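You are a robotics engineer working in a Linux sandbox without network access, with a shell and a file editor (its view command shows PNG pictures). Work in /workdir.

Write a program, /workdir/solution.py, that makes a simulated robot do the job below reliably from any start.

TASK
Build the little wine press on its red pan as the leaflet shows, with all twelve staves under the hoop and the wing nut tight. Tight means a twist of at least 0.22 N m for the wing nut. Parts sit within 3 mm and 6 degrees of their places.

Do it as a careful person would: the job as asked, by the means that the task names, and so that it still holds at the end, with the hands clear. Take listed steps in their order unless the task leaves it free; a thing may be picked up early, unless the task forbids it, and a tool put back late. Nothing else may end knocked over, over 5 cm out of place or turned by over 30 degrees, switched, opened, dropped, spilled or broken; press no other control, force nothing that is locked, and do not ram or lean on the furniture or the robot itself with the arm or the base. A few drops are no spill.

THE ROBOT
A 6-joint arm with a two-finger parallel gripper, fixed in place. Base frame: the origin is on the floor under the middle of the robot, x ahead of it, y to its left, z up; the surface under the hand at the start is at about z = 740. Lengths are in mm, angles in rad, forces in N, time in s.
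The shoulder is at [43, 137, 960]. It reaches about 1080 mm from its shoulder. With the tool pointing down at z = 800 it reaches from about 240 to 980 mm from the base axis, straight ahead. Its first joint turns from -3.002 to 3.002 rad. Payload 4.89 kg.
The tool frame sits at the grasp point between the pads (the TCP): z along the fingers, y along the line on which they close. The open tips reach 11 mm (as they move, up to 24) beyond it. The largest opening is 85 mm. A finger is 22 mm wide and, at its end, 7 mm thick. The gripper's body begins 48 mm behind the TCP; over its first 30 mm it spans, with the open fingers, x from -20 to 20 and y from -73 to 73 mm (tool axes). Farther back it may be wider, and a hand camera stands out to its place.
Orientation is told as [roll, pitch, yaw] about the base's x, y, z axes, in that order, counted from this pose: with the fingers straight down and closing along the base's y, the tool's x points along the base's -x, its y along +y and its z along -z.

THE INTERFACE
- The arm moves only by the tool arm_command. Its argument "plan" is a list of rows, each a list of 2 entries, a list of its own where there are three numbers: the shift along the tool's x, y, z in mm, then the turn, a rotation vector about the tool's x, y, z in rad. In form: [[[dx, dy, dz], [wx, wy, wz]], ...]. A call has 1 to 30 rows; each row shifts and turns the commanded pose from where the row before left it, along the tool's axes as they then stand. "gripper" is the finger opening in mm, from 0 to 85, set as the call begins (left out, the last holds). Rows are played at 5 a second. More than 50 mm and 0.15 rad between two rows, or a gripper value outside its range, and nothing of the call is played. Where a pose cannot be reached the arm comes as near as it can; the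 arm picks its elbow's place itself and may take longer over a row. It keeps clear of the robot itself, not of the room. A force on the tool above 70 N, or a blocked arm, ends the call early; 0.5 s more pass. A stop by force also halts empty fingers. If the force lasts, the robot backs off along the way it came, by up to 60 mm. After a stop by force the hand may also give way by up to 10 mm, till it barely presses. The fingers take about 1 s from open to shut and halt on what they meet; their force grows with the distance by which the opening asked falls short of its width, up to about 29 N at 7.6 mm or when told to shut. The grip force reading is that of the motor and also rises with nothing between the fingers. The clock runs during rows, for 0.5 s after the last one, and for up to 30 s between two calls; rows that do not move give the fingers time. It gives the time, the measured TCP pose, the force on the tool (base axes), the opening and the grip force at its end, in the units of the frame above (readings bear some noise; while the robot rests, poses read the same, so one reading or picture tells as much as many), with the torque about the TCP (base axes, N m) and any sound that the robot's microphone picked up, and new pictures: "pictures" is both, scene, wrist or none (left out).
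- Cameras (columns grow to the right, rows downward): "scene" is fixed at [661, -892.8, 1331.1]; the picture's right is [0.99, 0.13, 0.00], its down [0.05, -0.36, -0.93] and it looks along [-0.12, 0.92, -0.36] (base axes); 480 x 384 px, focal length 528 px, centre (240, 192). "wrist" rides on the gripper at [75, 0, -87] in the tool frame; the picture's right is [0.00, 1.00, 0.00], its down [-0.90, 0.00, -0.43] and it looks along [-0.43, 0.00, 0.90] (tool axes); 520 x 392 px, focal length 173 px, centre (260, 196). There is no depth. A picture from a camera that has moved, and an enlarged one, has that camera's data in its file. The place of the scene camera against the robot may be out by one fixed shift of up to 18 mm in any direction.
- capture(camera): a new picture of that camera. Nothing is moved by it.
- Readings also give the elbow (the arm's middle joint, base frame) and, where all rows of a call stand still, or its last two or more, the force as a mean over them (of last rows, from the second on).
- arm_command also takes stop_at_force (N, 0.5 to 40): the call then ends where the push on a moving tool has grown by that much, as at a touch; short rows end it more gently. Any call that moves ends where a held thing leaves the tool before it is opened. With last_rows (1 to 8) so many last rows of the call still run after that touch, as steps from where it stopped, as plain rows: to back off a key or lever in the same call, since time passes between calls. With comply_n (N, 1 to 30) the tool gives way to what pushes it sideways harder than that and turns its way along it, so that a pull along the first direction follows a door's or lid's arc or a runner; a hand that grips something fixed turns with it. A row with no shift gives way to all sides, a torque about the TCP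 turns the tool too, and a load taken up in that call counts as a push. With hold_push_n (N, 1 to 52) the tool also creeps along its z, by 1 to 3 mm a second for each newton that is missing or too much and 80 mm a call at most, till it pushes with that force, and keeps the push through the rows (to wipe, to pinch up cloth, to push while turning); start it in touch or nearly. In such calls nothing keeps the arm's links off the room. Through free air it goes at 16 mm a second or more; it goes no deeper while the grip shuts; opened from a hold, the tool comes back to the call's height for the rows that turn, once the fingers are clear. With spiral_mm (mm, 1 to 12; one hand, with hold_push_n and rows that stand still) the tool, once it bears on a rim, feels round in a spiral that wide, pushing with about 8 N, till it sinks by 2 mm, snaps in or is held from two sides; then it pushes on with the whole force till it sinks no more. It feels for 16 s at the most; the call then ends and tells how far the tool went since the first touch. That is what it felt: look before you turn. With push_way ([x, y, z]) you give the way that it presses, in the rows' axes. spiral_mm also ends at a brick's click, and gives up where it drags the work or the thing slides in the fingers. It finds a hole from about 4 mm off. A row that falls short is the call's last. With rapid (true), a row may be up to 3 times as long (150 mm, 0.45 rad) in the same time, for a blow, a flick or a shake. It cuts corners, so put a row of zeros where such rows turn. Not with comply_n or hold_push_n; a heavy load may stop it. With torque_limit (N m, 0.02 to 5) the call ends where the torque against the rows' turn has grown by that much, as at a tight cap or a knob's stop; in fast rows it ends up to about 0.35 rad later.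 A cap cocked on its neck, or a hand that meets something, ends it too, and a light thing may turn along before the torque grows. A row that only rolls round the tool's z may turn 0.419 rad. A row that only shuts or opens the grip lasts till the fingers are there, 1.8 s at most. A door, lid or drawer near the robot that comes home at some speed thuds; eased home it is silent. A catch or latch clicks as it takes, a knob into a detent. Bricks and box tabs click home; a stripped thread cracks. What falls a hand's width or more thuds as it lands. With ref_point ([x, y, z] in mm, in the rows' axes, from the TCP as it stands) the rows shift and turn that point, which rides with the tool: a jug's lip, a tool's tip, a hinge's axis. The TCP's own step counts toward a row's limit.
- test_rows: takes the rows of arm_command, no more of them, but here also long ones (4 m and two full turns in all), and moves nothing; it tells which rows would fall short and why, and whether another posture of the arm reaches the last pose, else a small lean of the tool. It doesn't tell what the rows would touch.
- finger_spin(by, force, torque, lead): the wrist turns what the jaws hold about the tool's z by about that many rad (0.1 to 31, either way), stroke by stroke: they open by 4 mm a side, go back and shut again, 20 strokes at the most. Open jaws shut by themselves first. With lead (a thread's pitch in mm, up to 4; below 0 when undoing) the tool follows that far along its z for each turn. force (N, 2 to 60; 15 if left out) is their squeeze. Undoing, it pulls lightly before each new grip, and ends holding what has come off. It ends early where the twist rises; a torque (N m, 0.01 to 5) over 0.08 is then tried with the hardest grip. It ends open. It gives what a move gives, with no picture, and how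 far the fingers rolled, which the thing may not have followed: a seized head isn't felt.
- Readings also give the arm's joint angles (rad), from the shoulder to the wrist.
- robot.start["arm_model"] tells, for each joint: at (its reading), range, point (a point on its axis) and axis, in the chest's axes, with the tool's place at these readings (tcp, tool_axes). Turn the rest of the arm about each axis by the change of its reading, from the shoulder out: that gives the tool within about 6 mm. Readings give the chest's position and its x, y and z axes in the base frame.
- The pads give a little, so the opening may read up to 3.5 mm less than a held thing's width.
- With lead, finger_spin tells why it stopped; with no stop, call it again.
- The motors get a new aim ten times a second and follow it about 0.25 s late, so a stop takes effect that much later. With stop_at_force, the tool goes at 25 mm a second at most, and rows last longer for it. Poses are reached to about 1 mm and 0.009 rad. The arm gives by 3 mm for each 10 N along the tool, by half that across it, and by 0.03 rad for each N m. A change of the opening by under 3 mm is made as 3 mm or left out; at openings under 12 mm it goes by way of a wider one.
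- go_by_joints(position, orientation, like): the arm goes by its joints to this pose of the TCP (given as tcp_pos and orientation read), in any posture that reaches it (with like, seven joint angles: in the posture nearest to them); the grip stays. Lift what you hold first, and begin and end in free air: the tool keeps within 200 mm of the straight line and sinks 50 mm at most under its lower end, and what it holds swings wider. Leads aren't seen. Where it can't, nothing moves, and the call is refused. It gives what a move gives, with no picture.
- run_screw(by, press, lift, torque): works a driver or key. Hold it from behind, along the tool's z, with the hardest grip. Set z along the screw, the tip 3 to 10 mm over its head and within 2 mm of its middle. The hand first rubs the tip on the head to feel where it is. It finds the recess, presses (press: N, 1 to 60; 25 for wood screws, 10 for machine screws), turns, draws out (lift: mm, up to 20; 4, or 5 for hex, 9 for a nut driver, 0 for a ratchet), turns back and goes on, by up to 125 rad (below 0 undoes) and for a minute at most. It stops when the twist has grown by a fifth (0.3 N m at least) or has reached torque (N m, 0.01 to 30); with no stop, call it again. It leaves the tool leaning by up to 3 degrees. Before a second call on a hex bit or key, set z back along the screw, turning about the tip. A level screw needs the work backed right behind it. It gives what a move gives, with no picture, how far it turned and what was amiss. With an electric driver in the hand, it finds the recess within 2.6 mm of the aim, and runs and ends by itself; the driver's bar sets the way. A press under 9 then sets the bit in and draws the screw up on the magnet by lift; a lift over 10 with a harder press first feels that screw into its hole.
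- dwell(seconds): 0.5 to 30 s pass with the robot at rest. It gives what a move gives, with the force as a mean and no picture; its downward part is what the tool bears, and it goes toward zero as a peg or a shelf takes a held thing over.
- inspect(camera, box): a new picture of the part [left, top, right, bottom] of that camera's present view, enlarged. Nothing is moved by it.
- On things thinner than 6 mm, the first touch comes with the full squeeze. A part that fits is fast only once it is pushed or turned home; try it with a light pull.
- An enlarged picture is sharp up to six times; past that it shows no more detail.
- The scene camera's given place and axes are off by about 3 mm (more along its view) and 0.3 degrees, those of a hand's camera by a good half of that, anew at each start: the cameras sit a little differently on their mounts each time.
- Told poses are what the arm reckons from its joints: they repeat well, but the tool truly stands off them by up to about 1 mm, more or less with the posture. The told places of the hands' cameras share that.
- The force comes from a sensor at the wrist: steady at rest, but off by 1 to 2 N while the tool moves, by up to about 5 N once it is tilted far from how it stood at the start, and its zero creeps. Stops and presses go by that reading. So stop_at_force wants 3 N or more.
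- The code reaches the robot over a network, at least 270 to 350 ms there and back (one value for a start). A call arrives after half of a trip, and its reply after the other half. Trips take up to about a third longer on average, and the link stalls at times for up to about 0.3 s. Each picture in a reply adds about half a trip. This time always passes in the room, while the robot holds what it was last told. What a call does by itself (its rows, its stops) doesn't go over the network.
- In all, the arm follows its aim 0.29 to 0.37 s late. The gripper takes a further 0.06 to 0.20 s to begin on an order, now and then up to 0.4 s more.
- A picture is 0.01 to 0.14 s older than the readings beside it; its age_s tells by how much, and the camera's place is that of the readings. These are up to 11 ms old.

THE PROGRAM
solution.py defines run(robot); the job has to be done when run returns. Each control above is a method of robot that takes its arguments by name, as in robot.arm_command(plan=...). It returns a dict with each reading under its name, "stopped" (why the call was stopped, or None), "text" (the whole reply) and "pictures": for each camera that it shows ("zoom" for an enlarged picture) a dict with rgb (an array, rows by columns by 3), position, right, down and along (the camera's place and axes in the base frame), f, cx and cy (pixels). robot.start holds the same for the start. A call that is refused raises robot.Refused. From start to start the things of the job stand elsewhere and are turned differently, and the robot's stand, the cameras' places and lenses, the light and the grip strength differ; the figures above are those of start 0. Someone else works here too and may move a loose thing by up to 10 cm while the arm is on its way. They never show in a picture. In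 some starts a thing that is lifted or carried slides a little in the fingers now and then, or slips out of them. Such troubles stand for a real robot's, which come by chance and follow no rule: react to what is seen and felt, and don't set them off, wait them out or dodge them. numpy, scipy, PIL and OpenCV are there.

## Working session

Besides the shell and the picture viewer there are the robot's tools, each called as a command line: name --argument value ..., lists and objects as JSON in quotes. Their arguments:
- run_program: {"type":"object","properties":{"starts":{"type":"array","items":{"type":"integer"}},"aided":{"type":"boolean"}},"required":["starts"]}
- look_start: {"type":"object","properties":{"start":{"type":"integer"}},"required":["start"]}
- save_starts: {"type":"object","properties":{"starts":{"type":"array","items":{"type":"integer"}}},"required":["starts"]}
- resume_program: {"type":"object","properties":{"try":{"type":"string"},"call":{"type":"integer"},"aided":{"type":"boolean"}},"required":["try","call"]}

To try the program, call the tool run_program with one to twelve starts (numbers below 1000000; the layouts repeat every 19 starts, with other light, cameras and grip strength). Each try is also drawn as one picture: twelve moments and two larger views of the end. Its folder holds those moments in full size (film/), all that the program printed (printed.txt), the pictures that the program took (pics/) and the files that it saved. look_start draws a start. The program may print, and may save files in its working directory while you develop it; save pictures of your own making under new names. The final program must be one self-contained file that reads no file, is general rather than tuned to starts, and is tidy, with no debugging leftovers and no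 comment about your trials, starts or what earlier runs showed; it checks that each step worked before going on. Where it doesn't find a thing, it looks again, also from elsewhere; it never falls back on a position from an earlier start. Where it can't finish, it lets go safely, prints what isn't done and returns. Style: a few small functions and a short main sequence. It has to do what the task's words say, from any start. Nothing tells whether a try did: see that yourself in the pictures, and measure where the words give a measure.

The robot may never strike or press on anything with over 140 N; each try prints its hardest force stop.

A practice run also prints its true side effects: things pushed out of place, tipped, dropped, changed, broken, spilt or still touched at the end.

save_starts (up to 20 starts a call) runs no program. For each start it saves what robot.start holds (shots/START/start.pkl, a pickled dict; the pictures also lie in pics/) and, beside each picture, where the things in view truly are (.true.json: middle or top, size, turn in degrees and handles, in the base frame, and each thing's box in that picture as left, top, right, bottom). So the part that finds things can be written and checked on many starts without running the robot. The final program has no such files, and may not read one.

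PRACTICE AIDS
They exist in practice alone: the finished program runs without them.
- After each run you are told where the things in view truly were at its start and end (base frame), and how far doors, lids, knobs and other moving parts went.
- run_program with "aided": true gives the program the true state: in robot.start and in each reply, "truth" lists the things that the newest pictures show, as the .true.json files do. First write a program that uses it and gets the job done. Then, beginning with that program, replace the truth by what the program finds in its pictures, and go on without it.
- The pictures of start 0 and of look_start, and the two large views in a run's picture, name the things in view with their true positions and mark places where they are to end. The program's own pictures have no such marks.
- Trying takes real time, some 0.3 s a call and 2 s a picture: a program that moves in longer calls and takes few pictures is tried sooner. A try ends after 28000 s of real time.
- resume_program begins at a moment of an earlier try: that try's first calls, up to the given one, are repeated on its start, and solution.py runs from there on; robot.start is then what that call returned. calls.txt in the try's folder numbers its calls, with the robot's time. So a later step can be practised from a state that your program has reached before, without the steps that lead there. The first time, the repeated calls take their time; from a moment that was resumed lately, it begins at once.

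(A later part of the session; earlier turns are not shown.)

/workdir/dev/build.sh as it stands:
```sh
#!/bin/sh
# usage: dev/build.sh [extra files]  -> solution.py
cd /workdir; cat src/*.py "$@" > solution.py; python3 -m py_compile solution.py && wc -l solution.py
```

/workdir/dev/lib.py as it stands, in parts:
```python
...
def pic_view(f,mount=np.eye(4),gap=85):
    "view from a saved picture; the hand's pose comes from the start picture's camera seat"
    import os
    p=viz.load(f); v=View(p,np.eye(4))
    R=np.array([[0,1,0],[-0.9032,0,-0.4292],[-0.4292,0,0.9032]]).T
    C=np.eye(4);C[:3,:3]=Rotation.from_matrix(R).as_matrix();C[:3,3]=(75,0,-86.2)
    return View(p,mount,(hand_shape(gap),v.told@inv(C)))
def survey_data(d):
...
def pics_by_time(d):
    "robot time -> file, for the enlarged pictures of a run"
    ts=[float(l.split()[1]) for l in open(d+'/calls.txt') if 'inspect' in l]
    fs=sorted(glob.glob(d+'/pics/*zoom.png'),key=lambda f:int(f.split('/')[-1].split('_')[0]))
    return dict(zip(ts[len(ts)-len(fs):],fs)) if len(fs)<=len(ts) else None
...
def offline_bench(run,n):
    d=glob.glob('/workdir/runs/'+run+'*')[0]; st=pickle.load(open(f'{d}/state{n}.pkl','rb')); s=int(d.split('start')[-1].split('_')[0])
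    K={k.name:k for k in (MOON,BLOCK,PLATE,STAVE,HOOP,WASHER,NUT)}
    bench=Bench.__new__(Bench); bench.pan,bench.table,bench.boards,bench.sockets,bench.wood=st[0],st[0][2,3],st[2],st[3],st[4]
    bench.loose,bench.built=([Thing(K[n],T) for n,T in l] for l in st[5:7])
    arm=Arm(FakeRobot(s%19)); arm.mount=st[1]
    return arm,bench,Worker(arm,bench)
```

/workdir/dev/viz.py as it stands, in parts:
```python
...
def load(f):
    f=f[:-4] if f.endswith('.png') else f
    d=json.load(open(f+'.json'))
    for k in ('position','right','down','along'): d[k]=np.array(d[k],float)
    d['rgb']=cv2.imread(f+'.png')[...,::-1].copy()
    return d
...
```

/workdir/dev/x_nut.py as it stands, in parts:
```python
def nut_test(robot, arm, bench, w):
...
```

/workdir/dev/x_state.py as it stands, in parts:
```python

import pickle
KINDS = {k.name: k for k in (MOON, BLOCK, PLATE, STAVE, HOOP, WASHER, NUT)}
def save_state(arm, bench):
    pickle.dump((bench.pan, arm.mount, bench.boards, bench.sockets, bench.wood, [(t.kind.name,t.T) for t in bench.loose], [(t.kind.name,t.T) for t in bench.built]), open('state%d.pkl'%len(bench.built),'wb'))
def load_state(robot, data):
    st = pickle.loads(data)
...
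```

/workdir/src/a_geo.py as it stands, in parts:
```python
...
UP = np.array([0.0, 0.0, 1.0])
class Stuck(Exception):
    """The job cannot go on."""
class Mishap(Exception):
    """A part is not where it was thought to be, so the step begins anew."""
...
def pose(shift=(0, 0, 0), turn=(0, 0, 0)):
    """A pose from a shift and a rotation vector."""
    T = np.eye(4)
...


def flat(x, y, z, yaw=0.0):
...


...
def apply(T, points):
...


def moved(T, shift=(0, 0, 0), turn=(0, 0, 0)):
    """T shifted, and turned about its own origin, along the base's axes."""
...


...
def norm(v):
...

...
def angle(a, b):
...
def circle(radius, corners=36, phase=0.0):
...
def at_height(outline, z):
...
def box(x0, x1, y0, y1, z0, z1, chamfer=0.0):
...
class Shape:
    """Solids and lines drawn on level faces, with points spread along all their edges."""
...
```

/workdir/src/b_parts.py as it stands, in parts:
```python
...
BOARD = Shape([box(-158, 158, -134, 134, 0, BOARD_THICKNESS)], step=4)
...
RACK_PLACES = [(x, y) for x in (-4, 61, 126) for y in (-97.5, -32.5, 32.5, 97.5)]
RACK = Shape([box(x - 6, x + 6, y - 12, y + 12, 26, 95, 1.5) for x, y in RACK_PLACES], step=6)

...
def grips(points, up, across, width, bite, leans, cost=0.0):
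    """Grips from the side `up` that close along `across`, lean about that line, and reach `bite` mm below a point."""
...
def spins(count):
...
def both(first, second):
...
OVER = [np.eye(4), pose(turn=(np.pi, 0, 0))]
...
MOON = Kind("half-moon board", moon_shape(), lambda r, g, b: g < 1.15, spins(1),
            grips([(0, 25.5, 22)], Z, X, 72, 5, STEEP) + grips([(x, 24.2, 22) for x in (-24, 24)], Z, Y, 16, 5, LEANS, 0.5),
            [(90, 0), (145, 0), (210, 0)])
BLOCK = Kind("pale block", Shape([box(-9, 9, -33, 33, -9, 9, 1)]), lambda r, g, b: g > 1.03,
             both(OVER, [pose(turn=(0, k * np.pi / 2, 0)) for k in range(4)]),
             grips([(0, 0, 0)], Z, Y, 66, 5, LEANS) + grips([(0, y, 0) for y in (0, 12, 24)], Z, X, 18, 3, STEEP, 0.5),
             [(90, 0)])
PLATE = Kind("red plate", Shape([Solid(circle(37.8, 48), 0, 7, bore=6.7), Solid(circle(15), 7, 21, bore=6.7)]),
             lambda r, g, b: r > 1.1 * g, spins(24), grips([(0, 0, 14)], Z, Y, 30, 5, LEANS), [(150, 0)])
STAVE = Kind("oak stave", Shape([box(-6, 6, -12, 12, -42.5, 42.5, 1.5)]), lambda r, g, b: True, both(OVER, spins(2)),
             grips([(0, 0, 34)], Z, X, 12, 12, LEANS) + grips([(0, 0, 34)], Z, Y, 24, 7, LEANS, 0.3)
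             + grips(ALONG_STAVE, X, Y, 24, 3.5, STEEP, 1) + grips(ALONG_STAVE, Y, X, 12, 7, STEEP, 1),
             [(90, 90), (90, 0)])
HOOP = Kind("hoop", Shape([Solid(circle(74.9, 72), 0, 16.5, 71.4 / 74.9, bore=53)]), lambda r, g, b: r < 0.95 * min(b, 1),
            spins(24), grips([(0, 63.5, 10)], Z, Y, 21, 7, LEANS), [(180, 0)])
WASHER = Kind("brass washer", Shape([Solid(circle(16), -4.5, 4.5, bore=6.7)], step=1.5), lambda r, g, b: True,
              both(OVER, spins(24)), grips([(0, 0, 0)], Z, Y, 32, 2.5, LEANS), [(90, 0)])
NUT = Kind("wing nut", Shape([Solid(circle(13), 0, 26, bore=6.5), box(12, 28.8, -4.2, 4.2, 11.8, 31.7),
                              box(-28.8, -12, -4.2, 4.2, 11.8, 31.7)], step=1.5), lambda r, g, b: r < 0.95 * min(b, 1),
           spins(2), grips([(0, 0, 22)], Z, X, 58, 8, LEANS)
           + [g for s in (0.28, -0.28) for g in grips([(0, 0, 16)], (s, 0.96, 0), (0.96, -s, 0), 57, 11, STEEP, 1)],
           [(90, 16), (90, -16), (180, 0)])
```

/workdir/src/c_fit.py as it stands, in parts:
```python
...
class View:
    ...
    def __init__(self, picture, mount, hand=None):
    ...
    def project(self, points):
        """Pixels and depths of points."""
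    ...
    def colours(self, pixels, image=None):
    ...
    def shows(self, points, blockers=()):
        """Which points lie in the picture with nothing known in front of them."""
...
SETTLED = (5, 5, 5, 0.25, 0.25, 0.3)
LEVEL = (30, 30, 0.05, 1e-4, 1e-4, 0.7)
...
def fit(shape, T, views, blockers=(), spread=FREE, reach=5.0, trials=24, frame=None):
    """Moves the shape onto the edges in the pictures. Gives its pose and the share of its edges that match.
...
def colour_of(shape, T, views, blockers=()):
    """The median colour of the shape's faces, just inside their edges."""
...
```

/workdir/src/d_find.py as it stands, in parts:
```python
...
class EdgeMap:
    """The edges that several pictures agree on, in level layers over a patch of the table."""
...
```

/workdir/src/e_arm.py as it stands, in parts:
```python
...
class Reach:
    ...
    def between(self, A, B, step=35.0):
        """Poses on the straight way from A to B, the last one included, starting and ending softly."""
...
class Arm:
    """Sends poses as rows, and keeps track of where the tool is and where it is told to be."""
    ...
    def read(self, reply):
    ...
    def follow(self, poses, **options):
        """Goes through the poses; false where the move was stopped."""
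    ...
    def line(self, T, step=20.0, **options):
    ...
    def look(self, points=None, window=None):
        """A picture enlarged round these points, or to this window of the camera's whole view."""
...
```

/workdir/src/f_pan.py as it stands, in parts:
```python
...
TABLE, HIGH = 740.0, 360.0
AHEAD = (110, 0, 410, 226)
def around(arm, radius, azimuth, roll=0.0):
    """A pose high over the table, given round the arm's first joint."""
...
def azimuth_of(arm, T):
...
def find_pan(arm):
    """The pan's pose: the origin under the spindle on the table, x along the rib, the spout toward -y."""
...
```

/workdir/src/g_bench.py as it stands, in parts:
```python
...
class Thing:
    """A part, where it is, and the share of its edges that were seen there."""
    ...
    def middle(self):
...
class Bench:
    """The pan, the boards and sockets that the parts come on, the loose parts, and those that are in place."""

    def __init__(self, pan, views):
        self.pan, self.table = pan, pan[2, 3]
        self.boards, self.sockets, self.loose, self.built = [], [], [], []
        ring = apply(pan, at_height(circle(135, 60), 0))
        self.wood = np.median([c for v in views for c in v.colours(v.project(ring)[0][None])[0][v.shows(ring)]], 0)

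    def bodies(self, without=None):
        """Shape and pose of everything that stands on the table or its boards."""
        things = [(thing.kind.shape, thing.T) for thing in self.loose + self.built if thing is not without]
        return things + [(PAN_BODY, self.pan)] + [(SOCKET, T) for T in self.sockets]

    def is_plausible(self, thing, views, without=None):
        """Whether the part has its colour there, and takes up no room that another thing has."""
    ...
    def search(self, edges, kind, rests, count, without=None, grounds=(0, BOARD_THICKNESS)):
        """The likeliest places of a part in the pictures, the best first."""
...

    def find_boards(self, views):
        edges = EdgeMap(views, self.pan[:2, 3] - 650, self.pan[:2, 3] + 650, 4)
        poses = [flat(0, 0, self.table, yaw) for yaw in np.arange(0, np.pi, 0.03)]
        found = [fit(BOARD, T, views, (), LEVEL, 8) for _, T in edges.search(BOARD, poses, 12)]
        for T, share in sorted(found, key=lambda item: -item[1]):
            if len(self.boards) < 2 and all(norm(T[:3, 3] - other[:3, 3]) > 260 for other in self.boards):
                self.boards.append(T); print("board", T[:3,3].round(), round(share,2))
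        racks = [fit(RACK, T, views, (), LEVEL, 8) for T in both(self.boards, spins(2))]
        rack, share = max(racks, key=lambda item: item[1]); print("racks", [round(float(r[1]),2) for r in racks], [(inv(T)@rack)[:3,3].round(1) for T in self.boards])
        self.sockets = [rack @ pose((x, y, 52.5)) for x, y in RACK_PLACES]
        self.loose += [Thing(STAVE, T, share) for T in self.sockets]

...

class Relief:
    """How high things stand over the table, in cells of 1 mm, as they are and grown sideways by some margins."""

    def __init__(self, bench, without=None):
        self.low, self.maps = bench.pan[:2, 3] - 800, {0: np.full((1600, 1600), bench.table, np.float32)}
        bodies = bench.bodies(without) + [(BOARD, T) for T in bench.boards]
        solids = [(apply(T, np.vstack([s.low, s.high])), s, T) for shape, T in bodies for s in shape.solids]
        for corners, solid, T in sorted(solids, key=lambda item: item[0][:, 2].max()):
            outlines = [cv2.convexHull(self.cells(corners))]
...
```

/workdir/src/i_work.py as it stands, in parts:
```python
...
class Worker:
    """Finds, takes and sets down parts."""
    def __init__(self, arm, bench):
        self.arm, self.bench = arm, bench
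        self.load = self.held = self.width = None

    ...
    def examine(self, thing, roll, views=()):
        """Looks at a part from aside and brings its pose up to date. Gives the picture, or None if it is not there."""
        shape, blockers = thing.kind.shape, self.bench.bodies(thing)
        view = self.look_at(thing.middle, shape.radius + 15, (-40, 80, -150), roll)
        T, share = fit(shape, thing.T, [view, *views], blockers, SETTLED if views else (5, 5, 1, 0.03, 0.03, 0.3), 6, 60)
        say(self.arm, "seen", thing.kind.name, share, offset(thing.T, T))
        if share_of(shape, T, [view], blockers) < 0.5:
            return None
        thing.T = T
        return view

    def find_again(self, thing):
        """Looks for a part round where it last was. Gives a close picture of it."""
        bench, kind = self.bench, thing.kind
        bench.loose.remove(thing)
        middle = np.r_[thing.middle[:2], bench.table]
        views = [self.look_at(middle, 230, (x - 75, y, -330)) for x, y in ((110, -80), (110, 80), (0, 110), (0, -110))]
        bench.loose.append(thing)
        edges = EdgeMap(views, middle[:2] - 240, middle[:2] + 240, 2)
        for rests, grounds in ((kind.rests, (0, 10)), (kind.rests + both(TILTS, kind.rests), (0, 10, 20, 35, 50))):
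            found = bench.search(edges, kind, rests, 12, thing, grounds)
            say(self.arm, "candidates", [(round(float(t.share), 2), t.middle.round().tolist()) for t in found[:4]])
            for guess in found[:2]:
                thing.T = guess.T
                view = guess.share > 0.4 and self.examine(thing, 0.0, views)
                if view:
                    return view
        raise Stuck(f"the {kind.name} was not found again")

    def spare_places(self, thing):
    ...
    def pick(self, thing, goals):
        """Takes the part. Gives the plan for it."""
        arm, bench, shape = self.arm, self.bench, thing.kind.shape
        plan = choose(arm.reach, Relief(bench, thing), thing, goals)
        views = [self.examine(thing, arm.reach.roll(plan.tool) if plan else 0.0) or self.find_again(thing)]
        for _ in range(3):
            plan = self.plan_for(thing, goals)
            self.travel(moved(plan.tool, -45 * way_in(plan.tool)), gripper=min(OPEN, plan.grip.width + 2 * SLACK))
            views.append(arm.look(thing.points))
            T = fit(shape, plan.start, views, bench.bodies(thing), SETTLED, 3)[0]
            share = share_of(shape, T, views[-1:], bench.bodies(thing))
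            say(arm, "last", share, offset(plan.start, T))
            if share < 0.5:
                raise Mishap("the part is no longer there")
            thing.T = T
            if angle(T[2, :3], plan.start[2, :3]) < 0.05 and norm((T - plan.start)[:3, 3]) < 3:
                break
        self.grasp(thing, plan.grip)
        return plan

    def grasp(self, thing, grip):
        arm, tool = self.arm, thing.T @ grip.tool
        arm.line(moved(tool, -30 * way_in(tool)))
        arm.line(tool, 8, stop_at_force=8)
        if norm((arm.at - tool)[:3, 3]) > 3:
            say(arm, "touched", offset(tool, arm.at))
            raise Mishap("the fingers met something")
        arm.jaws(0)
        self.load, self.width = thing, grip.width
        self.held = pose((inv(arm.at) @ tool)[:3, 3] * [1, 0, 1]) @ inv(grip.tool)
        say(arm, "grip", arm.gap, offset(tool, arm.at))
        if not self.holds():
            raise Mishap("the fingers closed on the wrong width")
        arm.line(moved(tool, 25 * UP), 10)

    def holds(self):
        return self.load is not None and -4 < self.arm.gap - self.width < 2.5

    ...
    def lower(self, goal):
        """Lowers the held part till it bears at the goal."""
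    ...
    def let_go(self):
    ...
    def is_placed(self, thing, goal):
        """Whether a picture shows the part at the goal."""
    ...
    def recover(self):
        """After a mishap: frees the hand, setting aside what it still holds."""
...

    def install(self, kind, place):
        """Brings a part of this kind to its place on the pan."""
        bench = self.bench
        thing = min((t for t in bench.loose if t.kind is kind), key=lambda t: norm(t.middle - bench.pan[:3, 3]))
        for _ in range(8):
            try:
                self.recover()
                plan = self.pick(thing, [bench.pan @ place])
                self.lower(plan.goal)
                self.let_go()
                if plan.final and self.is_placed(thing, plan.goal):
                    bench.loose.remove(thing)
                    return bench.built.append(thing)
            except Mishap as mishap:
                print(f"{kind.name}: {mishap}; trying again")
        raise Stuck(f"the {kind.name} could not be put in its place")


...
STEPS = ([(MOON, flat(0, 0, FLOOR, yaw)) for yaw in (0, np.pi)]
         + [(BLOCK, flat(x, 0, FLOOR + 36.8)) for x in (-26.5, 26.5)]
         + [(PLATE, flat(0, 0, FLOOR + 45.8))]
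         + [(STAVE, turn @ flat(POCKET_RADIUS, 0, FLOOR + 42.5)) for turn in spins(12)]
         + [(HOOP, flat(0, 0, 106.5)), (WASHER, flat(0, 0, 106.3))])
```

```bash
cd /workdir; python3 - <<'E'
p='src/b_parts.py'; s=open(p).read()
s=s.replace('''lambda r, g, b: True, both(OVER, spins(2)),
             grips([(0, 0, 34)], Z, X''','''lambda r, g, b: g < 1.12 * r and b < 1.35 * r,
             both(OVER, spins(2)), grips([(0, 0, 34)], Z, X''')
s=s.replace('''RACK = Shape([box(x - 6, x + 6, y - 12, y + 12, 26, 95, 1.5) for x, y in RACK_PLACES], step=6)''',
'''RACK = Shape([solid for x, y in RACK_PLACES for solid in (box(x - 6, x + 6, y - 12, y + 12, 26, 95, 1.5),
                                                          box(x - 11, x + 11, y - 17, y + 17, 10, 26))], step=6)''')
s+='''KIT = {HOOP: 1, MOON: 2, PLATE: 1, NUT: 1, WASHER: 1, BLOCK: 2, STAVE: 12}
'''
open(p,'w').write(s)

p='src/c_fit.py'; s=open(p).read()
s=s.replace("LEVEL = ","RACKED = (3, 3, 0.5, 0.02, 0.02, 0.025)\nLEVEL = ")
open(p,'w').write(s)

p='src/g_bench.py'; s=open(p).read()
a=s.index("    def find_boards("); b=s.index("class Relief")
s=s[:a]+'''    def leeway(self, thing):
        """How far a part may be from where it is thought to be: a stave in its socket has little play."""
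        return RACKED if any(norm(T[:3, 3] - thing.middle) < 6 for T in self.sockets) else SETTLED

    def find_boards(self, views):
        edges = EdgeMap(views, self.pan[:2, 3] - 650, self.pan[:2, 3] + 650, 4)
        poses = [flat(0, 0, self.table, yaw) for yaw in np.arange(0, np.pi, 0.03)]
        found = [fit(BOARD, T, views, (), LEVEL, 8) for _, T in edges.search(BOARD, poses, 12)]
        self.boards = []
        for T, share in sorted(found, key=lambda item: -item[1]):
            if len(self.boards) < 2 and all(norm(T[:3, 3] - other[:3, 3]) > 260 for other in self.boards):
                self.boards.append(T); print("board", T[:3,3].round(), round(share,2))
        racks = [fit(RACK, T, views, (), LEVEL, 8) for T in both(self.boards, spins(2))]
        rack = max(racks, key=lambda item: item[1])[0]; print("racks", [round(float(r[1]),2) for r in racks])
        self.sockets = [rack @ pose((x, y, 52.5)) for x, y in RACK_PLACES]

    def find_parts(self, views, thorough):
        """Notes all the parts that are not yet built in."""
        self.loose = [Thing(STAVE, T) for T in self.sockets]
        shares = [fit(STAVE.shape, t.T, views, self.bodies(t), RACKED, 3)[1] for t in self.loose]; print("racked", np.round(shares, 2).tolist())
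        self.loose = [thing for thing, share in zip(self.loose, shares) if share > 0.33]
        edges = EdgeMap(views, self.pan[:2, 3] - 650, self.pan[:2, 3] + 650, 2)
        for kind, count in KIT.items():
            count -= sum(thing.kind is kind for thing in self.loose + self.built)
            if count > 0:
                found = self.search(edges, kind, kind.rests if thorough or kind is NUT else kind.rests[:1], 6 * count)
                self.loose += itertools.islice((thing for thing in found if self.is_plausible(thing, views)), count)
                print(kind.name, [(round(float(t.share),2), (colour_of(kind.shape,t.T,views)/self.wood).round(2).tolist(), t in self.loose) for t in found if t in self.loose or self.is_plausible(t, views)][:count+1])


'''+s[b:]
open(p,'w').write(s)

p='src/i_work.py'; s=open(p).read()
s=s.replace("(-40, 80, -150)","(-80, 40, -150)")
s=s.replace("SETTLED if views else (5, 5, 1, 0.03, 0.03, 0.3), 6, 60)","np.minimum(self.bench.leeway(thing), SETTLED if views else ONE_VIEW), 6, 60)")
s=s.replace("SLID = ","ONE_VIEW = (5, 5, 1, 0.03, 0.03, 0.3)\nSLID = ")
s=s.replace("[view], blockers) < 0.5:","[view], blockers) < 0.6:")
s=s.replace("T = fit(shape, plan.start, views, bench.bodies(thing), SETTLED, 3)[0]","T = fit(shape, plan.start, views, bench.bodies(thing), bench.leeway(thing), 3, 60)[0]")
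s=s.replace('''            if share < 0.5:
                raise Mishap("the part is no longer there")''','''            if share < 0.55:
                raise Mishap("the part is no longer there")''')
s=s.replace("< self.arm.gap - self.width < 2.5","< self.arm.gap - self.width < 1.5")
s=s.replace('''        raise Stuck(f"the {kind.name} was not found again")
''','''        self.take_stock()
        raise Mishap("it is not near where it was")
''')
s=s.replace('''        arm.line(moved(tool, 25 * UP), 10)
''','''        if not arm.line(moved(tool, 25 * UP), 10, stop_at_force=14):
            self.let_go()
            raise Mishap("the part is caught")
''')
a=s.index("    def install("); b=s.index("STEPS = ")
s=s[:a]+'''    def take_stock(self):
        """Looks over the table on both sides of the pan, each time from other places, and notes what is on it."""
        arm, bench, views = self.arm, self.bench, []
        radius, azimuth = norm((bench.pan[:3, 3] - arm.reach.shoulder)[:2]), azimuth_of(arm, bench.pan)
        arm.line(moved(arm.aim, (TABLE + HIGH - arm.aim[2, 3]) * UP), 40)
        sweep = 4 + min(self.surveys, 1)
        for k in range(-sweep, sweep + 1):
            outward = (60, 220)[(k + self.surveys) % 2] - 50 * (self.surveys // 2 % 3)
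            arm.follow(arm.reach.between(arm.aim, around(arm, radius + outward, azimuth + 0.2 * k)))
            views.append(arm.look(window=AHEAD))
        ring = apply(bench.pan, at_height(circle(135, 60), 0))
        bench.wood = np.median([c for v in views for c in v.colours(v.project(ring)[0][None])[0][v.shows(ring)]], 0)
        bench.find_boards(views)
        bench.find_parts(views, thorough=self.surveys > 0)
        self.surveys += 1

    def next_part(self, kind):
        """The loose part of this kind that is nearest to the pan."""
        for _ in range(3):
            found = [thing for thing in self.bench.loose if thing.kind is kind]
            if found:
                return min(found, key=lambda thing: norm(thing.middle - self.bench.pan[:3, 3]))
            self.take_stock()
        raise Stuck(f"no {kind.name} was found")

    def install(self, kind, place):
        """Brings a part of this kind to its place on the pan."""
        bench, thing = self.bench, None
        for _ in range(8):
            try:
                self.recover()
                thing = thing if thing in bench.loose else self.next_part(kind)
                plan = self.pick(thing, [bench.pan @ place])
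                self.lower(plan.goal)
                self.let_go()
                if plan.final and self.is_placed(thing, plan.goal):
                    bench.loose.remove(thing)
                    return bench.built.append(thing)
            except Mishap as mishap:
                print(f"{kind.name}: {mishap}; trying again")
        raise Stuck(f"the {kind.name} could not be put in its place")


'''+s[b:]
s=s.replace("        self.arm, self.bench = arm, bench\n","        self.arm, self.bench, self.surveys = arm, bench, 0\n")
open(p,'w').write(s)
p='src/g_bench.py'; s=open(p).read()
a=s.index("    def __init__(self, pan, views)"); b=s.index("    def bodies(")
s=s[:a]+'''    def __init__(self, pan):
        self.pan, self.table, self.wood = pan, pan[2, 3], None
        self.boards, self.sockets, self.loose, self.built = [], [], [], []

'''+s[b:]
open(p,'w').write(s)
E
cat > dev/x_a.py <<'E'

def run(robot):
    arm = Arm(robot)
    bench = Bench(find_pan(arm))
    w = Worker(arm, bench)
    w.take_stock()
    for kind, place in STEPS:
        save_state(arm, bench)
        w.install(kind, place)
    save_state(arm, bench)
    nut_test(robot, arm, bench, w)
E
cat dev/t_survey.py; cat > dev/t_survey.py <<'E'
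exec(open('/workdir/dev/lib.py').read())
for d in sys.argv[1:]:
    d=glob.glob('/workdir/runs/'+d+'*')[0]; print(d); t0=time.time()
    if glob.glob(d+'/state0.pkl'):
        arm,b,w=offline_bench(d.split('/')[-1],0); m=pics_by_time(d); fs=[m[k] for k in sorted(m)]
        fs=[f for f in fs if abs(viz.load(f)['f']-300)<45][:9]; pan=b.pan; views=[pic_view(f,arm.mount) for f in fs]
    else:
        pan,views,wide=survey_data(d)
    bench=Bench(pan); ring=apply(pan,at_height(circle(135,60),0))
    bench.wood=np.median([c for v in views for c in v.colours(v.project(ring)[0][None])[0][v.shows(ring)]],0)
    bench.find_boards(views); bench.find_parts(views,False); print(len(views),round(time.time()-t0))
    print([(colour_of(STAVE.shape,t.T,views,bench.bodies(t))/bench.wood).round(2).tolist() for t in bench.loose[:3]])
    print([(t.kind.name[:6],t.middle.round().astype(int).tolist(),round(np.degrees(angle(t.T[:3,2],UP)))) for t in bench.loose if t.kind is not STAVE])
E
python3 dev/t_survey.py 017_start39 012_start21 012_start25 012_start26
```

```text
exec(open('/workdir/dev/lib.py').read())
ims=[]
for d in sys.argv[1:]:
    pan,vs,wide=survey_data(d); t=time.time(); print(d)
    b=Bench(pan,vs); b.find_boards(vs); b.find_parts(vs); print('time',round(time.time()-t))
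    tr=truth(int(d.split('start')[1]))
    print('err',[round(float(min(norm(t.middle-x['centre']) for t in b.loose)),1) for x in tr[1:]])
    low,high=pan[:2,3]-600,pan[:2,3]+600
    im=ortho(vs,low,high)
    for sh,T in b.bodies()+[(BOARD,T) for T in b.boards]:
        for p in top_edges(sh,T,200)[0]: cv2.circle(im,tuple(np.int32(p[:2]-low)),1,(0,255,0),-1)
    ims.append(im)
mont(ims,3,0.42)
/workdir/runs/017_start39
board [ 200. -797.  739.] 0.61
board [ 611. -341.  739.] 0.54
racks [0.12, 0.07, 0.14, 0.59]
racked [0.69, 0.67, 0.72, 0.73, 0.67, 0.7, 0.71, 0.75, 0.68, 0.71, 0.71, 0.65]
hoop [(0.84, [0.59, 0.67, 0.79], True)]
half-moon board [(0.71, [0.6, 0.55, 0.57], True), (0.7, [0.7, 0.67, 0.72], True), (0.28, [0.54, 0.46, 0.28], False)]
red plate [(0.76, [0.65, 0.49, 0.46], True), (0.32, [0.64, 0.51, 0.59], False)]
wing nut [(0.67, [0.44, 0.47, 0.51], True), (0.31, [0.84, 0.82, 0.97], False)]
brass washer [(0.75, [0.85, 0.79, 0.44], True), (0.46, [1.01, 1.24, 1.67], False)]
pale block [(0.85, [1.2, 1.41, 1.71], True), (0.83, [1.2, 1.39, 1.59], True), (0.55, [1.11, 1.32, 1.78], False)]
9 24
[[0.78, 0.63, 0.4], [0.68, 0.53, 0.37], [1.05, 1.04, 0.98]]
[('hoop', [244, -767, 757], 0), ('half-m', [71, -778, 765], 1), ('half-m', [152, -677, 765], 1), ('red pl', [228, -954, 759], 1), ('wing n', [102, -860, 761], 91), ('brass ', [160, -881, 753], 3), ('pale b', [481, -269, 758], 1), ('pale b', [624, -188, 757], 7)]
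/workdir/runs/012_start21
board [618. 176. 738.] 0.51
board [ 621. -419.  738.] 0.48
racks [0.17, 0.62, 0.09, 0.07]
racked [0.7, 0.73, 0.79, 0.77, 0.71, 0.71, 0.73, 0.74, 0.72, 0.71, 0.68, 0.71]
hoop [(0.82, [0.61, 0.69, 0.79], True)]
half-moon board [(0.67, [0.7, 0.69, 0.75], True), (0.61, [0.72, 0.7, 0.73], True), (0.31, [0.97, 0.95, 0.88], False)]
red plate [(0.7, [0.72, 0.51, 0.57], True), (0.17, [0.92, 0.81, 0.38], False)]
wing nut [(0.62, [0.52, 0.58, 0.65], True), (0.33, [0.83, 0.99, 1.22], False)]
brass washer [(0.73, [1.03, 1.02, 0.61], True), (0.46, [1.15, 1.43, 1.91], False)]
pale block [(0.81, [1.36, 1.52, 1.57], True), (0.8, [1.45, 1.69, 1.88], True), (0.53, [1.19, 1.41, 1.82], False)]
11 30
[[0.97, 0.83, 0.7], [1.06, 1.04, 0.99], [1.18, 1.18, 1.13]]
[('hoop', [667, -356, 757], 0), ('half-m', [468, -374, 764], 1), ('half-m', [457, -525, 763], 13), ('red pl', [778, -515, 759], 1), ('wing n', [567, -574, 750], 90), ('brass ', [662, -540, 753], 5), ('pale b', [557, 144, 756], 1), ('pale b', [547, 287, 757], 2)]
/workdir/runs/012_start25
board [625. 124. 740.] 0.64
board [ 629. -494.  740.] 0.62
racks [0.17, 0.65, 0.09, 0.09]
racked [0.7, 0.73, 0.79, 0.79, 0.73, 0.71, 0.72, 0.8, 0.73, 0.73, 0.72, 0.74]
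hoop [(0.88, [0.56, 0.62, 0.67], True)]
half-moon board [(0.72, [0.68, 0.64, 0.7], True), (0.68, [0.67, 0.64, 0.7], True), (0.32, [0.9, 0.86, 0.77], False)]
red plate [(0.78, [0.69, 0.47, 0.55], True), (0.18, [0.73, 0.65, 0.36], False)]
wing nut [(0.68, [0.48, 0.54, 0.64], True), (0.26, [0.86, 0.92, 0.92], False)]
brass washer [(0.8, [0.88, 0.83, 0.46], True), (0.5, [1.1, 1.33, 1.75], False)]
pale block [(0.83, [1.2, 1.37, 1.52], True), (0.7, [1.15, 1.31, 1.52], True), (0.49, [1.04, 1.03, 0.97], False)]
11 27
[[0.72, 0.69, 0.66], [0.78, 0.67, 0.56], [1.09, 1.1, 1.09]]
[('hoop', [692, -442, 759], 0), ('half-m', [471, -596, 765], 0), ('half-m', [519, -426, 765], 0), ('red pl', [754, -595, 760], 1), ('wing n', [591, -618, 762], 88), ('brass ', [484, -341, 749], 23), ('pale b', [604, 282, 748], 1), ('pale b', [461, 90, 759], 8)]
/workdir/runs/012_start26
board [302. 700. 739.] 0.62
board [739. 283. 739.] 0.59
racks [0.64, 0.22, 0.07, 0.07]
racked [0.72, 0.76, 0.77, 0.76, 0.71, 0.71, 0.7, 0.78, 0.71, 0.7, 0.7, 0.77]
hoop [(0.83, [0.57, 0.63, 0.71], True), (0.25, [0.55, 0.66, 0.89], False)]
half-moon board [(0.66, [0.7, 0.65, 0.7], True), (0.6, [0.63, 0.6, 0.65], True), (0.34, [0.88, 0.83, 0.73], False)]
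red plate [(0.43, [0.72, 0.47, 0.5], True), (0.26, [0.67, 0.58, 0.24], False)]
wing nut [(0.6, [0.43, 0.45, 0.49], True), (0.29, [0.92, 1.01, 1.27], False)]
brass washer [(0.77, [0.82, 0.76, 0.41], True), (0.34, [0.58, 0.46, 0.22], False)]
pale block [(0.75, [1.16, 1.42, 1.74], True), (0.74, [1.16, 1.39, 1.58], True), (0.43, [0.96, 1.08, 1.38], False)]
11 27
[[0.87, 0.75, 0.54], [0.86, 0.74, 0.56], [0.91, 0.77, 0.53]]
[('hoop', [744, 365, 758], 1), ('half-m', [722, 80, 765], 0), ('half-m', [666, 176, 765], 0), ('red pl', [946, 297, 756], 9), ('wing n', [819, 159, 757], 105), ('brass ', [821, 260, 754], 5), ('pale b', [277, 607, 758], 1), ('pale b', [221, 708, 757], 3)]
```

```bash
cd /workdir; dev/build.sh dev/x_state.py dev/x_nut.py dev/x_a.py
```

```text
1231 solution.py
```

run_program --starts '[76,39]'

```text
start 76: the program crashed; ended at 952 s after 425 calls; force stops 0; side effects: none; picture: runs/018_start76/film.png
truly, at the start (base frame, mm): press pan middle [513.0, 454.0, 810.0], turned 129.0 degrees; oak stave middle [276.0, 797.0, 792.0], turned -49.0 degrees; oak stave middle [319.0, 748.0, 792.0], turned -49.0 degrees; oak stave middle [362.0, 699.0, 792.0], turned -49.0 degrees; oak stave middle [404.0, 650.0, 792.0], turned -49.0 degrees; oak stave middle [227.0, 754.0, 792.0], turned -49.0 degrees; oak stave middle [270.0, 705.0, 792.0], turned -49.0 degrees; oak stave middle [313.0, 656.0, 792.0], turned -49.0 degrees; oak stave middle [356.0, 607.0, 792.0], turned -49.0 degrees; oak stave middle [178.0, 711.0, 792.0], turned -49.0 degrees; oak stave middle [221.0, 662.0, 792.0], turned -49.0 degrees; oak stave middle [264.0, 613.0, 792.0], turned -49.0 degrees; oak stave middle [307.0, 564.0, 792.0], turned -49.0 degrees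; half-moon board middle [545.0, 165.0, 766.0], turned -41.0 degrees; pale block middle [202.0, 599.0, 759.0], turned -171.0 degrees; half-moon board middle [679.0, 32.0, 766.0], turned 125.0 degrees
truly, at the end (base frame, mm): press pan middle [513.0, 454.0, 810.0], turned 129.0 degrees; oak stave middle [522.0, 501.0, 817.0], turned 159.0 degrees; oak stave middle [557.0, 423.0, 817.0], turned -111.0 degrees; oak stave middle [479.0, 388.0, 817.0], turned 159.0 degrees; oak stave middle [445.0, 466.0, 817.0], turned -111.0 degrees; oak stave middle [548.0, 482.0, 817.0], turned 129.0 degrees; oak stave middle [539.0, 398.0, 817.0], turned -141.0 degrees; oak stave middle [455.0, 407.0, 817.0], turned 129.0 degrees; oak stave middle [462.0, 491.0, 817.0], turned -141.0 degrees; oak stave middle [491.0, 504.0, 817.0], turned -171.0 degrees; oak stave middle [561.0, 454.0, 817.0], turned -81.0 degrees; oak stave middle [510.0, 386.0, 817.0], turned -171.0 degrees; oak stave middle [442.0, 435.0, 817.0], turned -81.0 degrees; pale block middle [484.0, 466.0, 812.0], turned -51.0 degrees; pressure plate middle [501.0, 446.0, 831.0], turned -62.0 degrees; brass washer middle [749.0, 163.0, 754.0], turned -41.0 degrees
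-0.5, 0.7, -3.5, -0.6, 0.5, -0.5]
 808 plan False 0.01 width 21 tilts [1, 0]
 812 last 0.93 [-0.0, -0.0, -0.3, 0.4, -0.3, -0.3]
 818 grip 19.2 [0.4, -0.1, -1.4, 0.4, -0.3, 0.3]
 822 held [0.42, 0.52] gap 19.2 [0.3, -0.3, -2.7, -0.0, 0.1, -0.4] [1.6, -0.8, -1.9]
 826 down [0.44, -0.68, 3.33] [1.6, -0.1, -2.0] True
 833 seen hoop 0.84 [-0.8, 1.1, -2.6, -0.5, 0.3, -0.5]
 833 plan False 0.01 width 21 tilts [1, 0]
 837 last 0.86 [0.2, -0.2, -0.3, 0.4, 0.0, -0.4]
 843 grip 19.2 [0.2, -0.2, -1.7, 0.6, 0.1, -0.2]
 846 held [0.46, 0.54] gap 19.2 [0.4, -0.5, -3.4, -0.3, 0.2, -0.5] [1.7, -1.0, -1.9]
 850 down [0.08, -0.11, 3.91] [1.5, -0.6, -1.9] True
 857 seen hoop 0.82 [-0.8, 0.6, -3.5, -0.3, 0.3, -0.4]
 857 plan False 0.01 width 21 tilts [1, 0]
 861 last 0.9 [0.1, 0.1, -0.5, 0.2, -0.0, -0.4]
 867 grip 18.9 [-0.2, -0.6, -2.1, 0.6, -0.0, 0.3]
 871 held [0.43, 0.51] gap 18.9 [0.2, -0.4, -3.6, -0.0, 0.1, -0.3] [1.3, -0.5, -1.5]
 875 down [0.34, 0.2, 3.74] [1.6, -0.3, -2.0] True
 881 seen hoop 0.83 [-0.5, 0.7, -3.2, -0.3, 0.1, -0.0]
 881 plan False 0.0 width 21 tilts [1, 0]
 886 last 0.92 [0.1, -0.0, -0.4, 0.3, -0.1, 0.0]
 891 grip 18.9 [0.3, -0.9, -1.6, 0.6, 0.0, 0.0]
 895 held [0.43, 0.54] gap 18.9 [0.4, -0.3, -3.3, -0.2, 0.1, -0.4] [1.6, -0.4, -1.6]
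 899 down [-0.42, -0.77, 3.73] [1.0, -0.4, -1.5] True
 906 seen hoop 0.84 [-0.6, 1.0, -2.8, -0.6, 0.4, -0.8]
 906 plan False 0.01 width 21 tilts [1, 0]
 911 last 0.92 [-0.0, -0.0, -0.3, 0.4, -0.2, -0.5]
 916 grip 18.4 [-0.3, -0.7, -1.4, 0.3, -0.2, -0.0]
 920 held [0.43, 0.49] gap 18.4 [0.1, -0.5, -3.6, -0.1, -0.0, -0.1] [1.6, 0.2, -1.7]
 924 down [-0.03, 0.08, 4.32] [1.2, -0.6, -1.8] True
 930 seen hoop 0.82 [-0.8, 0.6, -3.5, -0.4, 0.3, -0.3]
 930 plan False 0.01 width 21 tilts [1, 0]
 935 last 0.9 [0.2, 0.0, -0.4, 0.2, -0.0, -0.1]
 941 grip 18.4 [-0.3, -0.4, -1.8, 0.5, 0.1, -0.0]
 944 held [0.48, 0.55] gap 18.4 [0.0, -0.3, -3.8, -0.2, 0.0, -0.0] [1.3, -0.6, -2.2]
 948 down [-0.22, -0.36, 4.29] [1.3, -0.7, -1.7] True
Traceback (most recent call last):
  File "solution.py", line 1229, in run
    w.install(kind, place)
    ~~~~~~~~~^^^^^^^^^^^^^
  File "solution.py", line 1177, in install
    raise Stuck(f"the {kind.name} could not be put in its place")
<run_path>.Stuck: the hoop could not be put in its place

start 39: the program crashed; ended at 918 s after 381 calls; force stops 0; side effects: none; picture: runs/018_start39/film.png
truly, at the start (base frame, mm): press pan middle [388.0, -541.0, 810.0], turned 143.0 degrees; oak stave middle [766.0, -368.0, 792.0], turned -138.0 degrees; oak stave middle [718.0, -411.0, 792.0], turned -138.0 degrees; oak stave middle [670.0, -455.0, 792.0], turned -138.0 degrees; oak stave middle [622.0, -499.0, 792.0], turned -138.0 degrees; oak stave middle [722.0, -320.0, 792.0], turned -138.0 degrees; oak stave middle [674.0, -363.0, 792.0], turned -138.0 degrees; oak stave middle [626.0, -407.0, 792.0], turned -138.0 degrees; oak stave middle [578.0, -451.0, 792.0], turned -138.0 degrees; oak stave middle [679.0, -272.0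, 792.0], turned -138.0 degrees; oak stave middle [631.0, -315.0, 792.0], turned -138.0 degrees; oak stave middle [583.0, -359.0, 792.0], turned -138.0 degrees; oak stave middle [535.0, -403.0, 792.0], turned -138.0 degrees; half-moon board middle [152.0, -678.0, 766.0], turned -128.0 degrees; pale block middle [624.0, -190.0, 759.0], turned -19.0 degrees; half-moon board middle [71.0, -780.0, 766.0], turned -128.0 degrees
truly, at the end (base frame, mm): press pan middle [388.0, -541.0, 810.0], turned 143.0 degrees; oak stave middle [640.0, -435.0, 792.0], turned -159.0 degrees; oak stave middle [416.0, -505.0, 817.0], turned 143.0 degrees; oak stave middle [386.0, -493.0, 817.0], turned 172.0 degrees; oak stave middle [434.0, -530.0, 817.0], turned 113.0 degrees; brass washer middle [159.0, -882.0, 754.0], turned -128.0 degrees; wing nut middle [104.0, -860.0, 763.0], turned -170.0 degrees; trivet base middle [949.0, -642.0, 751.0], turned -135.0 degrees
-1.1, 0.1, 0.2, -0.0, -2.7, 0.6]
 896 candidates [(0.48, [894.0, -541.0, 751.0]), (0.44, [833.0, -478.0, 748.0]), (0.44, [764.0, -546.0, 751.0]), (0.42, [883.0, -512.0, 765.0])]
 901 seen oak stave 0.45 [-0.5, -0.2, 1.6, -0.2, 0.5, 0.1]
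 904 seen oak stave 0.4 [-0.3, -0.4, 0.0, -0.5, 0.2, -0.5]
 904 candidates [(0.51, [1029.0, -689.0, 756.0]), (0.48, [894.0, -541.0, 751.0]), (0.46, [873.0, -516.0, 778.0]), (0.45, [853.0, -569.0, 761.0])]
Traceback (most recent call last):
  File "solution.py", line 1229, in run
    w.install(kind, place)
    ~~~~~~~~~^^^^^^^^^^^^^
  File "solution.py", line 1169, in install
    plan = self.pick(thing, [bench.pan @ place])
  File "solution.py", line 1034, in pick
    views = [self.examine(thing, arm.reach.roll(plan.tool) if plan else 0.0) or self.find_again(thing)]
                                                                                ~~~~~~~~~~~~~~~^^^^^^^
  File "solution.py", line 1002, in find_again
    view = guess.share > 0.4 and self.examine(thing, 0.0, views)
                                 ~~~~~~~~~~~~^^^^^^^^^^^^^^^^^^^
  File "solution.py", line 981, in examine
    view = self.look_at(thing.middle, shape.radius + 15, (-80, 40, -150), roll)
  File "solution.py", line 975, in look_at
    self.travel(arm.reach.tool_pose(middle + T[:3, :3] @ side, T[:3, 2], roll), gripper=OPEN)
    ~~~~~~~~~~~^^^^^^^^^^^^^^^^^^^^^^^^^^^^^^^^^^^^^^^^^^^^^^^^^^^^^^^^^^^^^^^^^^^^^^^^^^^^^^
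  File "solution.py", line 968, in travel
    if not arm.follow(path + [goal], **options):
           ~~~~~~~~~~^^^^^^^^^^^^^^^^^^^^^^^^^^
  File "solution.py", line 665, in follow
    self.send([last] * (last is not self.aim) + list(rows), **options)
    ~~~~~~~~~^^^^^^^^^^^^^^^^^^^^^^^^^^^^^^^^^^^^^^^^^^^^^^^^^^^^^^^^^
  File "solution.py", line 637, in send
    self.read(self.robot.arm_command(plan=[[s[:3, 3].tolist(), turn_of(s).tolist()] for s in steps], **options))
              ~~~~~~~~~~~~~~~~~~~~~~^^^^^^^^^^^^^^^^^^^^^^^^^^^^^^^^^^^^^^^^^^^^^^^^^^^^^^^^^^^^^^^^^^^^^^^^^^^
Refused: row 1 steps farther than a row can; nothing moved
```

```bash
cd /workdir; grep " down\|spiral\|again\|lies" runs/018_start76/printed.txt | head -42 | cut -c1-110; echo; sed -n '/^ 5[0-9][0-9]/,$p' runs/018_start39/printed.txt | cut -c1-190 | grep -v "guide\|plan\|^  \|Trace" | tail -n +1 | head -90
```

```text
 127 down [-0.31, -0.61, -1.01] [-0.5, -0.3, -1.1] True
 130 lies 0.85 [0.3, 0.5, -0.4, 0.2, -0.1, 0.1]
 171 down [0.44, -0.23, -0.15] [0.8, 0.9, 1.5] True
 175 lies 0.8 [0.4, 0.1, -0.4, -0.1, -0.1, 0.1]
 205 down [0.51, 0.38, 2.77] [0.7, 0.0, 0.5] True
 209 lies 0.86 [1.7, -0.8, 0.0, -0.0, -0.0, -1.6]
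 242 down [-0.09, 0.98, -0.74] [0.7, -0.7, 0.9] True
 246 lies 0.87 [-1.0, 0.9, 0.1, -0.0, 0.0, 0.0]
 272 down [0.21, 0.66, 0.37] [0.3, 0.4, -1.6] True
 276 lies 0.84 [0.8, 0.5, 0.3, 0.0, -0.1, 0.1]
 305 down [0.39, -0.22, -1.32] [0.4, 0.0, 0.7] True
 308 lies 0.89 [0.4, 0.6, -0.1, -0.0, 0.0, -0.1]
 337 down [0.68, -0.02, -1.24] [0.4, -0.4, 1.5] True
 341 lies 0.88 [0.2, -0.1, -0.1, -0.0, 0.2, 0.2]
 368 down [0.23, -0.09, -0.74] [0.8, -0.4, 0.9] True
 371 lies 0.84 [-0.2, 0.5, -0.1, -0.0, -0.0, -0.1]
 405 down [0.04, -0.3, 12.11] [1.1, -0.5, 0.4] True
 409 spiral [0.64, -0.4, -2.69] [0.8, 0.7, 0.4] stopped in row 10: it sank and bears again, or is held from tw
 412 lies 0.88 [0.6, 0.0, -0.1, -0.0, -0.0, -0.5]
 452 down [-0.02, -1.05, -1.47] [0.6, 0.5, 0.4] True
 455 lies 0.89 [-0.4, 0.5, -0.1, -0.0, -0.0, -0.1]
 492 down [0.56, 0.04, -1.54] [0.3, -0.1, 1.2] True
 496 lies 0.9 [0.4, 0.7, -0.1, -0.1, 0.0, -0.3]
 527 down [0.8, 0.4, -0.72] [0.7, 0.2, 0.6] True
 531 lies 0.86 [0.2, -0.2, -0.1, -0.0, 0.0, -0.3]
 558 down [0.36, 0.52, -0.92] [1.0, -0.2, 0.4] True
 562 lies 0.85 [0.2, 0.2, -0.1, -0.0, -0.0, -0.2]
 590 down [0.52, 0.23, -0.77] [0.7, -0.4, 0.7] True
 594 lies 0.84 [-0.2, 0.6, -0.1, -0.1, -0.0, -0.2]
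 628 down [0.35, 0.27, 12.71] [1.2, -0.2, 0.3] True
 632 spiral [1.25, 0.17, -1.59] [1.1, -0.2, 0.6] stopped in row 10: it sank and bears again, or is held from t
 635 lies 0.9 [0.4, -0.3, -0.0, -0.0, -0.1, -0.3]
 674 down [0.48, -0.01, 12.09] [1.6, -0.3, 0.8] True
 693 spiral [0.48, 1.79, -3.31] [1.6, -5.7, 8.2] None
 697 lies 0.86 [-0.5, 0.4, -0.0, -0.0, -0.3, -1.8]
 733 down [0.22, -0.29, 12.44] [0.9, -0.3, -0.1] True
 751 spiral [-1.48, 0.61, -3.66] [8.5, -2.5, 7.8] None
 755 lies 0.87 [0.0, 0.3, -0.0, 0.0, -0.0, 0.4]
 778 down [-0.35, 0.23, 3.58] [1.3, -1.0, -1.9] True
 802 down [0.86, -0.59, 4.2] [1.1, -0.1, -1.2] True
 826 down [0.44, -0.68, 3.33] [1.6, -0.1, -2.0] True
 850 down [0.08, -0.11, 3.91] [1.5, -0.6, -1.9] True

 500 spiral [-1.71, -1.55, -2.03] [-0.6, 0.3, -0.4] stopped in row 10: it sank and bears again, or is held from two sides; the commanded pose is now the measured one
 504 lies 0.89 [-0.4, -0.2, -0.1, 0.1, -0.0, 0.0]
 517 seen oak stave 0.84 [1.4, -0.5, -0.1, -0.1, 0.4, -0.2]
 521 last 0.8 [-0.5, 0.7, -2.8, 0.9, -0.2, 0.0]
 527 grip 12.0 [0.4, -0.1, -0.2, 0.1, -0.2, -0.2]
 539 held [0.69, 0.72] gap 12.0 [0.0, 0.0, 1.0, 0.0, 0.1, -0.0] [-0.6, 0.0, -0.8]
 546 down [-0.05, -0.0, 12.1] [-0.7, -0.2, -0.9] True
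 565 spiral [0.15, 0.7, -3.0] [-2.7, -5.1, 5.7] None
 569 lies 0.87 [0.2, 0.4, -0.0, -0.0, 0.0, -0.1]
 580 seen oak stave 0.85 [2.1, -0.4, -0.0, -0.6, -0.6, 0.5]
 584 last 0.72 [0.1, -0.1, -0.7, -0.2, 0.3, -0.8]
 590 grip 12.0 [-1.5, -0.1, -0.3, 0.1, -0.3, 0.2]
 601 held [0.69, 0.74] gap 12.0 [0.0, 0.0, 1.2, -0.0, 0.1, -0.0] [-1.1, 0.1, -0.6]
 608 down [0.04, -0.14, 11.68] [-0.7, -0.1, -0.1] True
 626 spiral [0.24, 1.16, -3.32] [-3.4, -6.4, 6.9] None
 631 lies 0.86 [0.1, -0.5, -0.0, -0.0, 0.0, 0.3]
 640 seen oak stave 0.82 [1.2, -0.3, -0.0, -0.6, 0.7, 0.6]
 644 last 0.74 [0.6, -0.0, -0.6, -0.0, -1.3, 0.3]
 650 grip 12.0 [-0.5, -0.2, -0.1, 0.2, 0.0, 0.1]
 658 held [0.66, 0.7] gap 12.0 [-0.0, 0.1, 0.0, -0.1, -0.0, 0.0] [-0.9, 0.3, -1.0]
 666 down [-0.02, -0.65, -1.52] [-0.8, -0.1, -0.2] True
 670 lies 0.85 [-0.1, -0.2, -0.0, -0.0, -0.0, 0.2]
 676 seen oak stave 0.86 [1.8, -0.2, -0.1, -0.6, 0.3, 3.2]
 679 last 0.66 [-0.4, 0.0, -2.1, -0.2, -0.3, 0.2]
 685 grip 12.0 [0.5, 0.2, -0.1, 0.2, 0.0, -0.0]
oak stave: the part slipped out of the fingers; trying again
 698 seen oak stave 0.08 [3.3, -3.0, -0.0, 0.3, -0.7, 7.5]
 714 candidates [(0.63, [621.0, -497.0, 791.0]), (0.57, [587.0, -578.0, 758.0]), (0.54, [624.0, -591.0, 746.0]), (0.54, [473.0, -616.0, 742.0])]
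 718 seen oak stave 0.64 [0.0, 0.0, 0.1, 0.1, -0.2, -0.3]
 724 last 0.78 [-0.3, 1.1, -1.0, 0.7, 0.5, -0.1]
 730 grip 12.0 [-0.5, -0.0, 0.1, 0.3, 0.3, 0.2]
 738 held [0.57, 0.67] gap 12.0 [-0.1, 0.1, -2.8, -0.2, -0.1, 0.0] [-0.5, -0.1, -0.5]
 745 down [-0.46, -0.33, 1.58] [-0.8, -0.2, 0.0] True
 749 lies 0.86 [-0.0, 0.3, -0.0, -0.0, -0.0, -0.0]
 754 seen oak stave 0.26 [0.5, -1.4, -0.0, 0.8, 1.8, -11.1]
 767 candidates [(0.52, [400.0, -804.0, 762.0]), (0.46, [422.0, -783.0, 758.0]), (0.45, [452.0, -829.0, 758.0]), (0.45, [523.0, -790.0, 749.0])]
 772 seen oak stave 0.4 [-0.1, -0.5, -2.0, 0.3, -0.1, 0.2]
 774 seen oak stave 0.37 [-2.8, -1.5, 0.1, -2.2, -2.0, -9.6]
 774 candidates [(0.5, [474.0, -800.0, 770.0]), (0.5, [429.0, -792.0, 798.0]), (0.49, [487.0, -788.0, 770.0]), (0.48, [438.0, -835.0, 770.0])]
 785 seen oak stave 0.4 [0.2, -1.1, 1.8, -4.2, 4.8, -9.6]
 788 seen oak stave 0.42 [-0.8, 0.2, -0.7, -5.9, 5.0, -7.5]
board [ 610. -339.  739.] 0.63
board [ 200. -798.  739.] 0.5
racks [0.14, 0.41, 0.07, 0.07]
racked [0.26, 0.27, 0.23, 0.22, 0.14, 0.19, 0.24, 0.19, 0.22, 0.72, 0.25, 0.21]
hoop [(0.64, [0.57, 0.63, 0.74], True), (0.54, [0.77, 0.68, 0.91], False)]
wing nut [(0.59, [0.5, 0.54, 0.63], True), (0.38, [0.49, 0.59, 0.72], False)]
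brass washer [(0.68, [0.74, 0.66, 0.39], True), (0.37, [0.65, 0.64, 0.64], False)]
oak stave [(0.52, [0.65, 0.6, 0.59], True), (0.48, [0.82, 0.79, 0.78], False)]
oak stave: it is not near where it was; trying again
 850 seen oak stave 0.83 [0.3, 0.3, -0.0, 0.2, -0.2, 0.0]
 854 last 0.79 [-0.2, 0.0, -0.2, -0.1, -0.0, -0.1]
 860 grip 12.0 [-0.3, 0.6, -0.1, 0.2, -0.0, -0.2]
 866 held [0.71, 0.75] gap 12.0 [-0.0, -0.0, 0.8, -0.0, 0.0, 0.0] [-1.1, 0.0, -0.5]
 874 down [-0.2, -0.09, -0.86] [-1.3, -0.4, 0.1] True
 878 lies 0.86 [0.7, 0.6, -0.1, -0.0, 0.1, -0.5]
 883 seen oak stave 0.51 [-1.1, 0.1, 0.2, -0.0, -2.7, 0.6]
 896 candidates [(0.48, [894.0, -541.0, 751.0]), (0.44, [833.0, -478.0, 748.0]), (0.44, [764.0, -546.0, 751.0]), (0.42, [883.0, -512.0, 765.0])]
 901 seen oak stave 0.45 [-0.5, -0.2, 1.6, -0.2, 0.5, 0.1]
 904 seen oak stave 0.4 [-0.3, -0.4, 0.0, -0.5, 0.2, -0.5]
 904 candidates [(0.51, [1029.0, -689.0, 756.0]), (0.48, [894.0, -541.0, 751.0]), (0.46, [873.0, -516.0, 778.0]), (0.45, [853.0, -569.0, 761.0])]
Refused: row 1 steps farther than a row can; nothing moved
```

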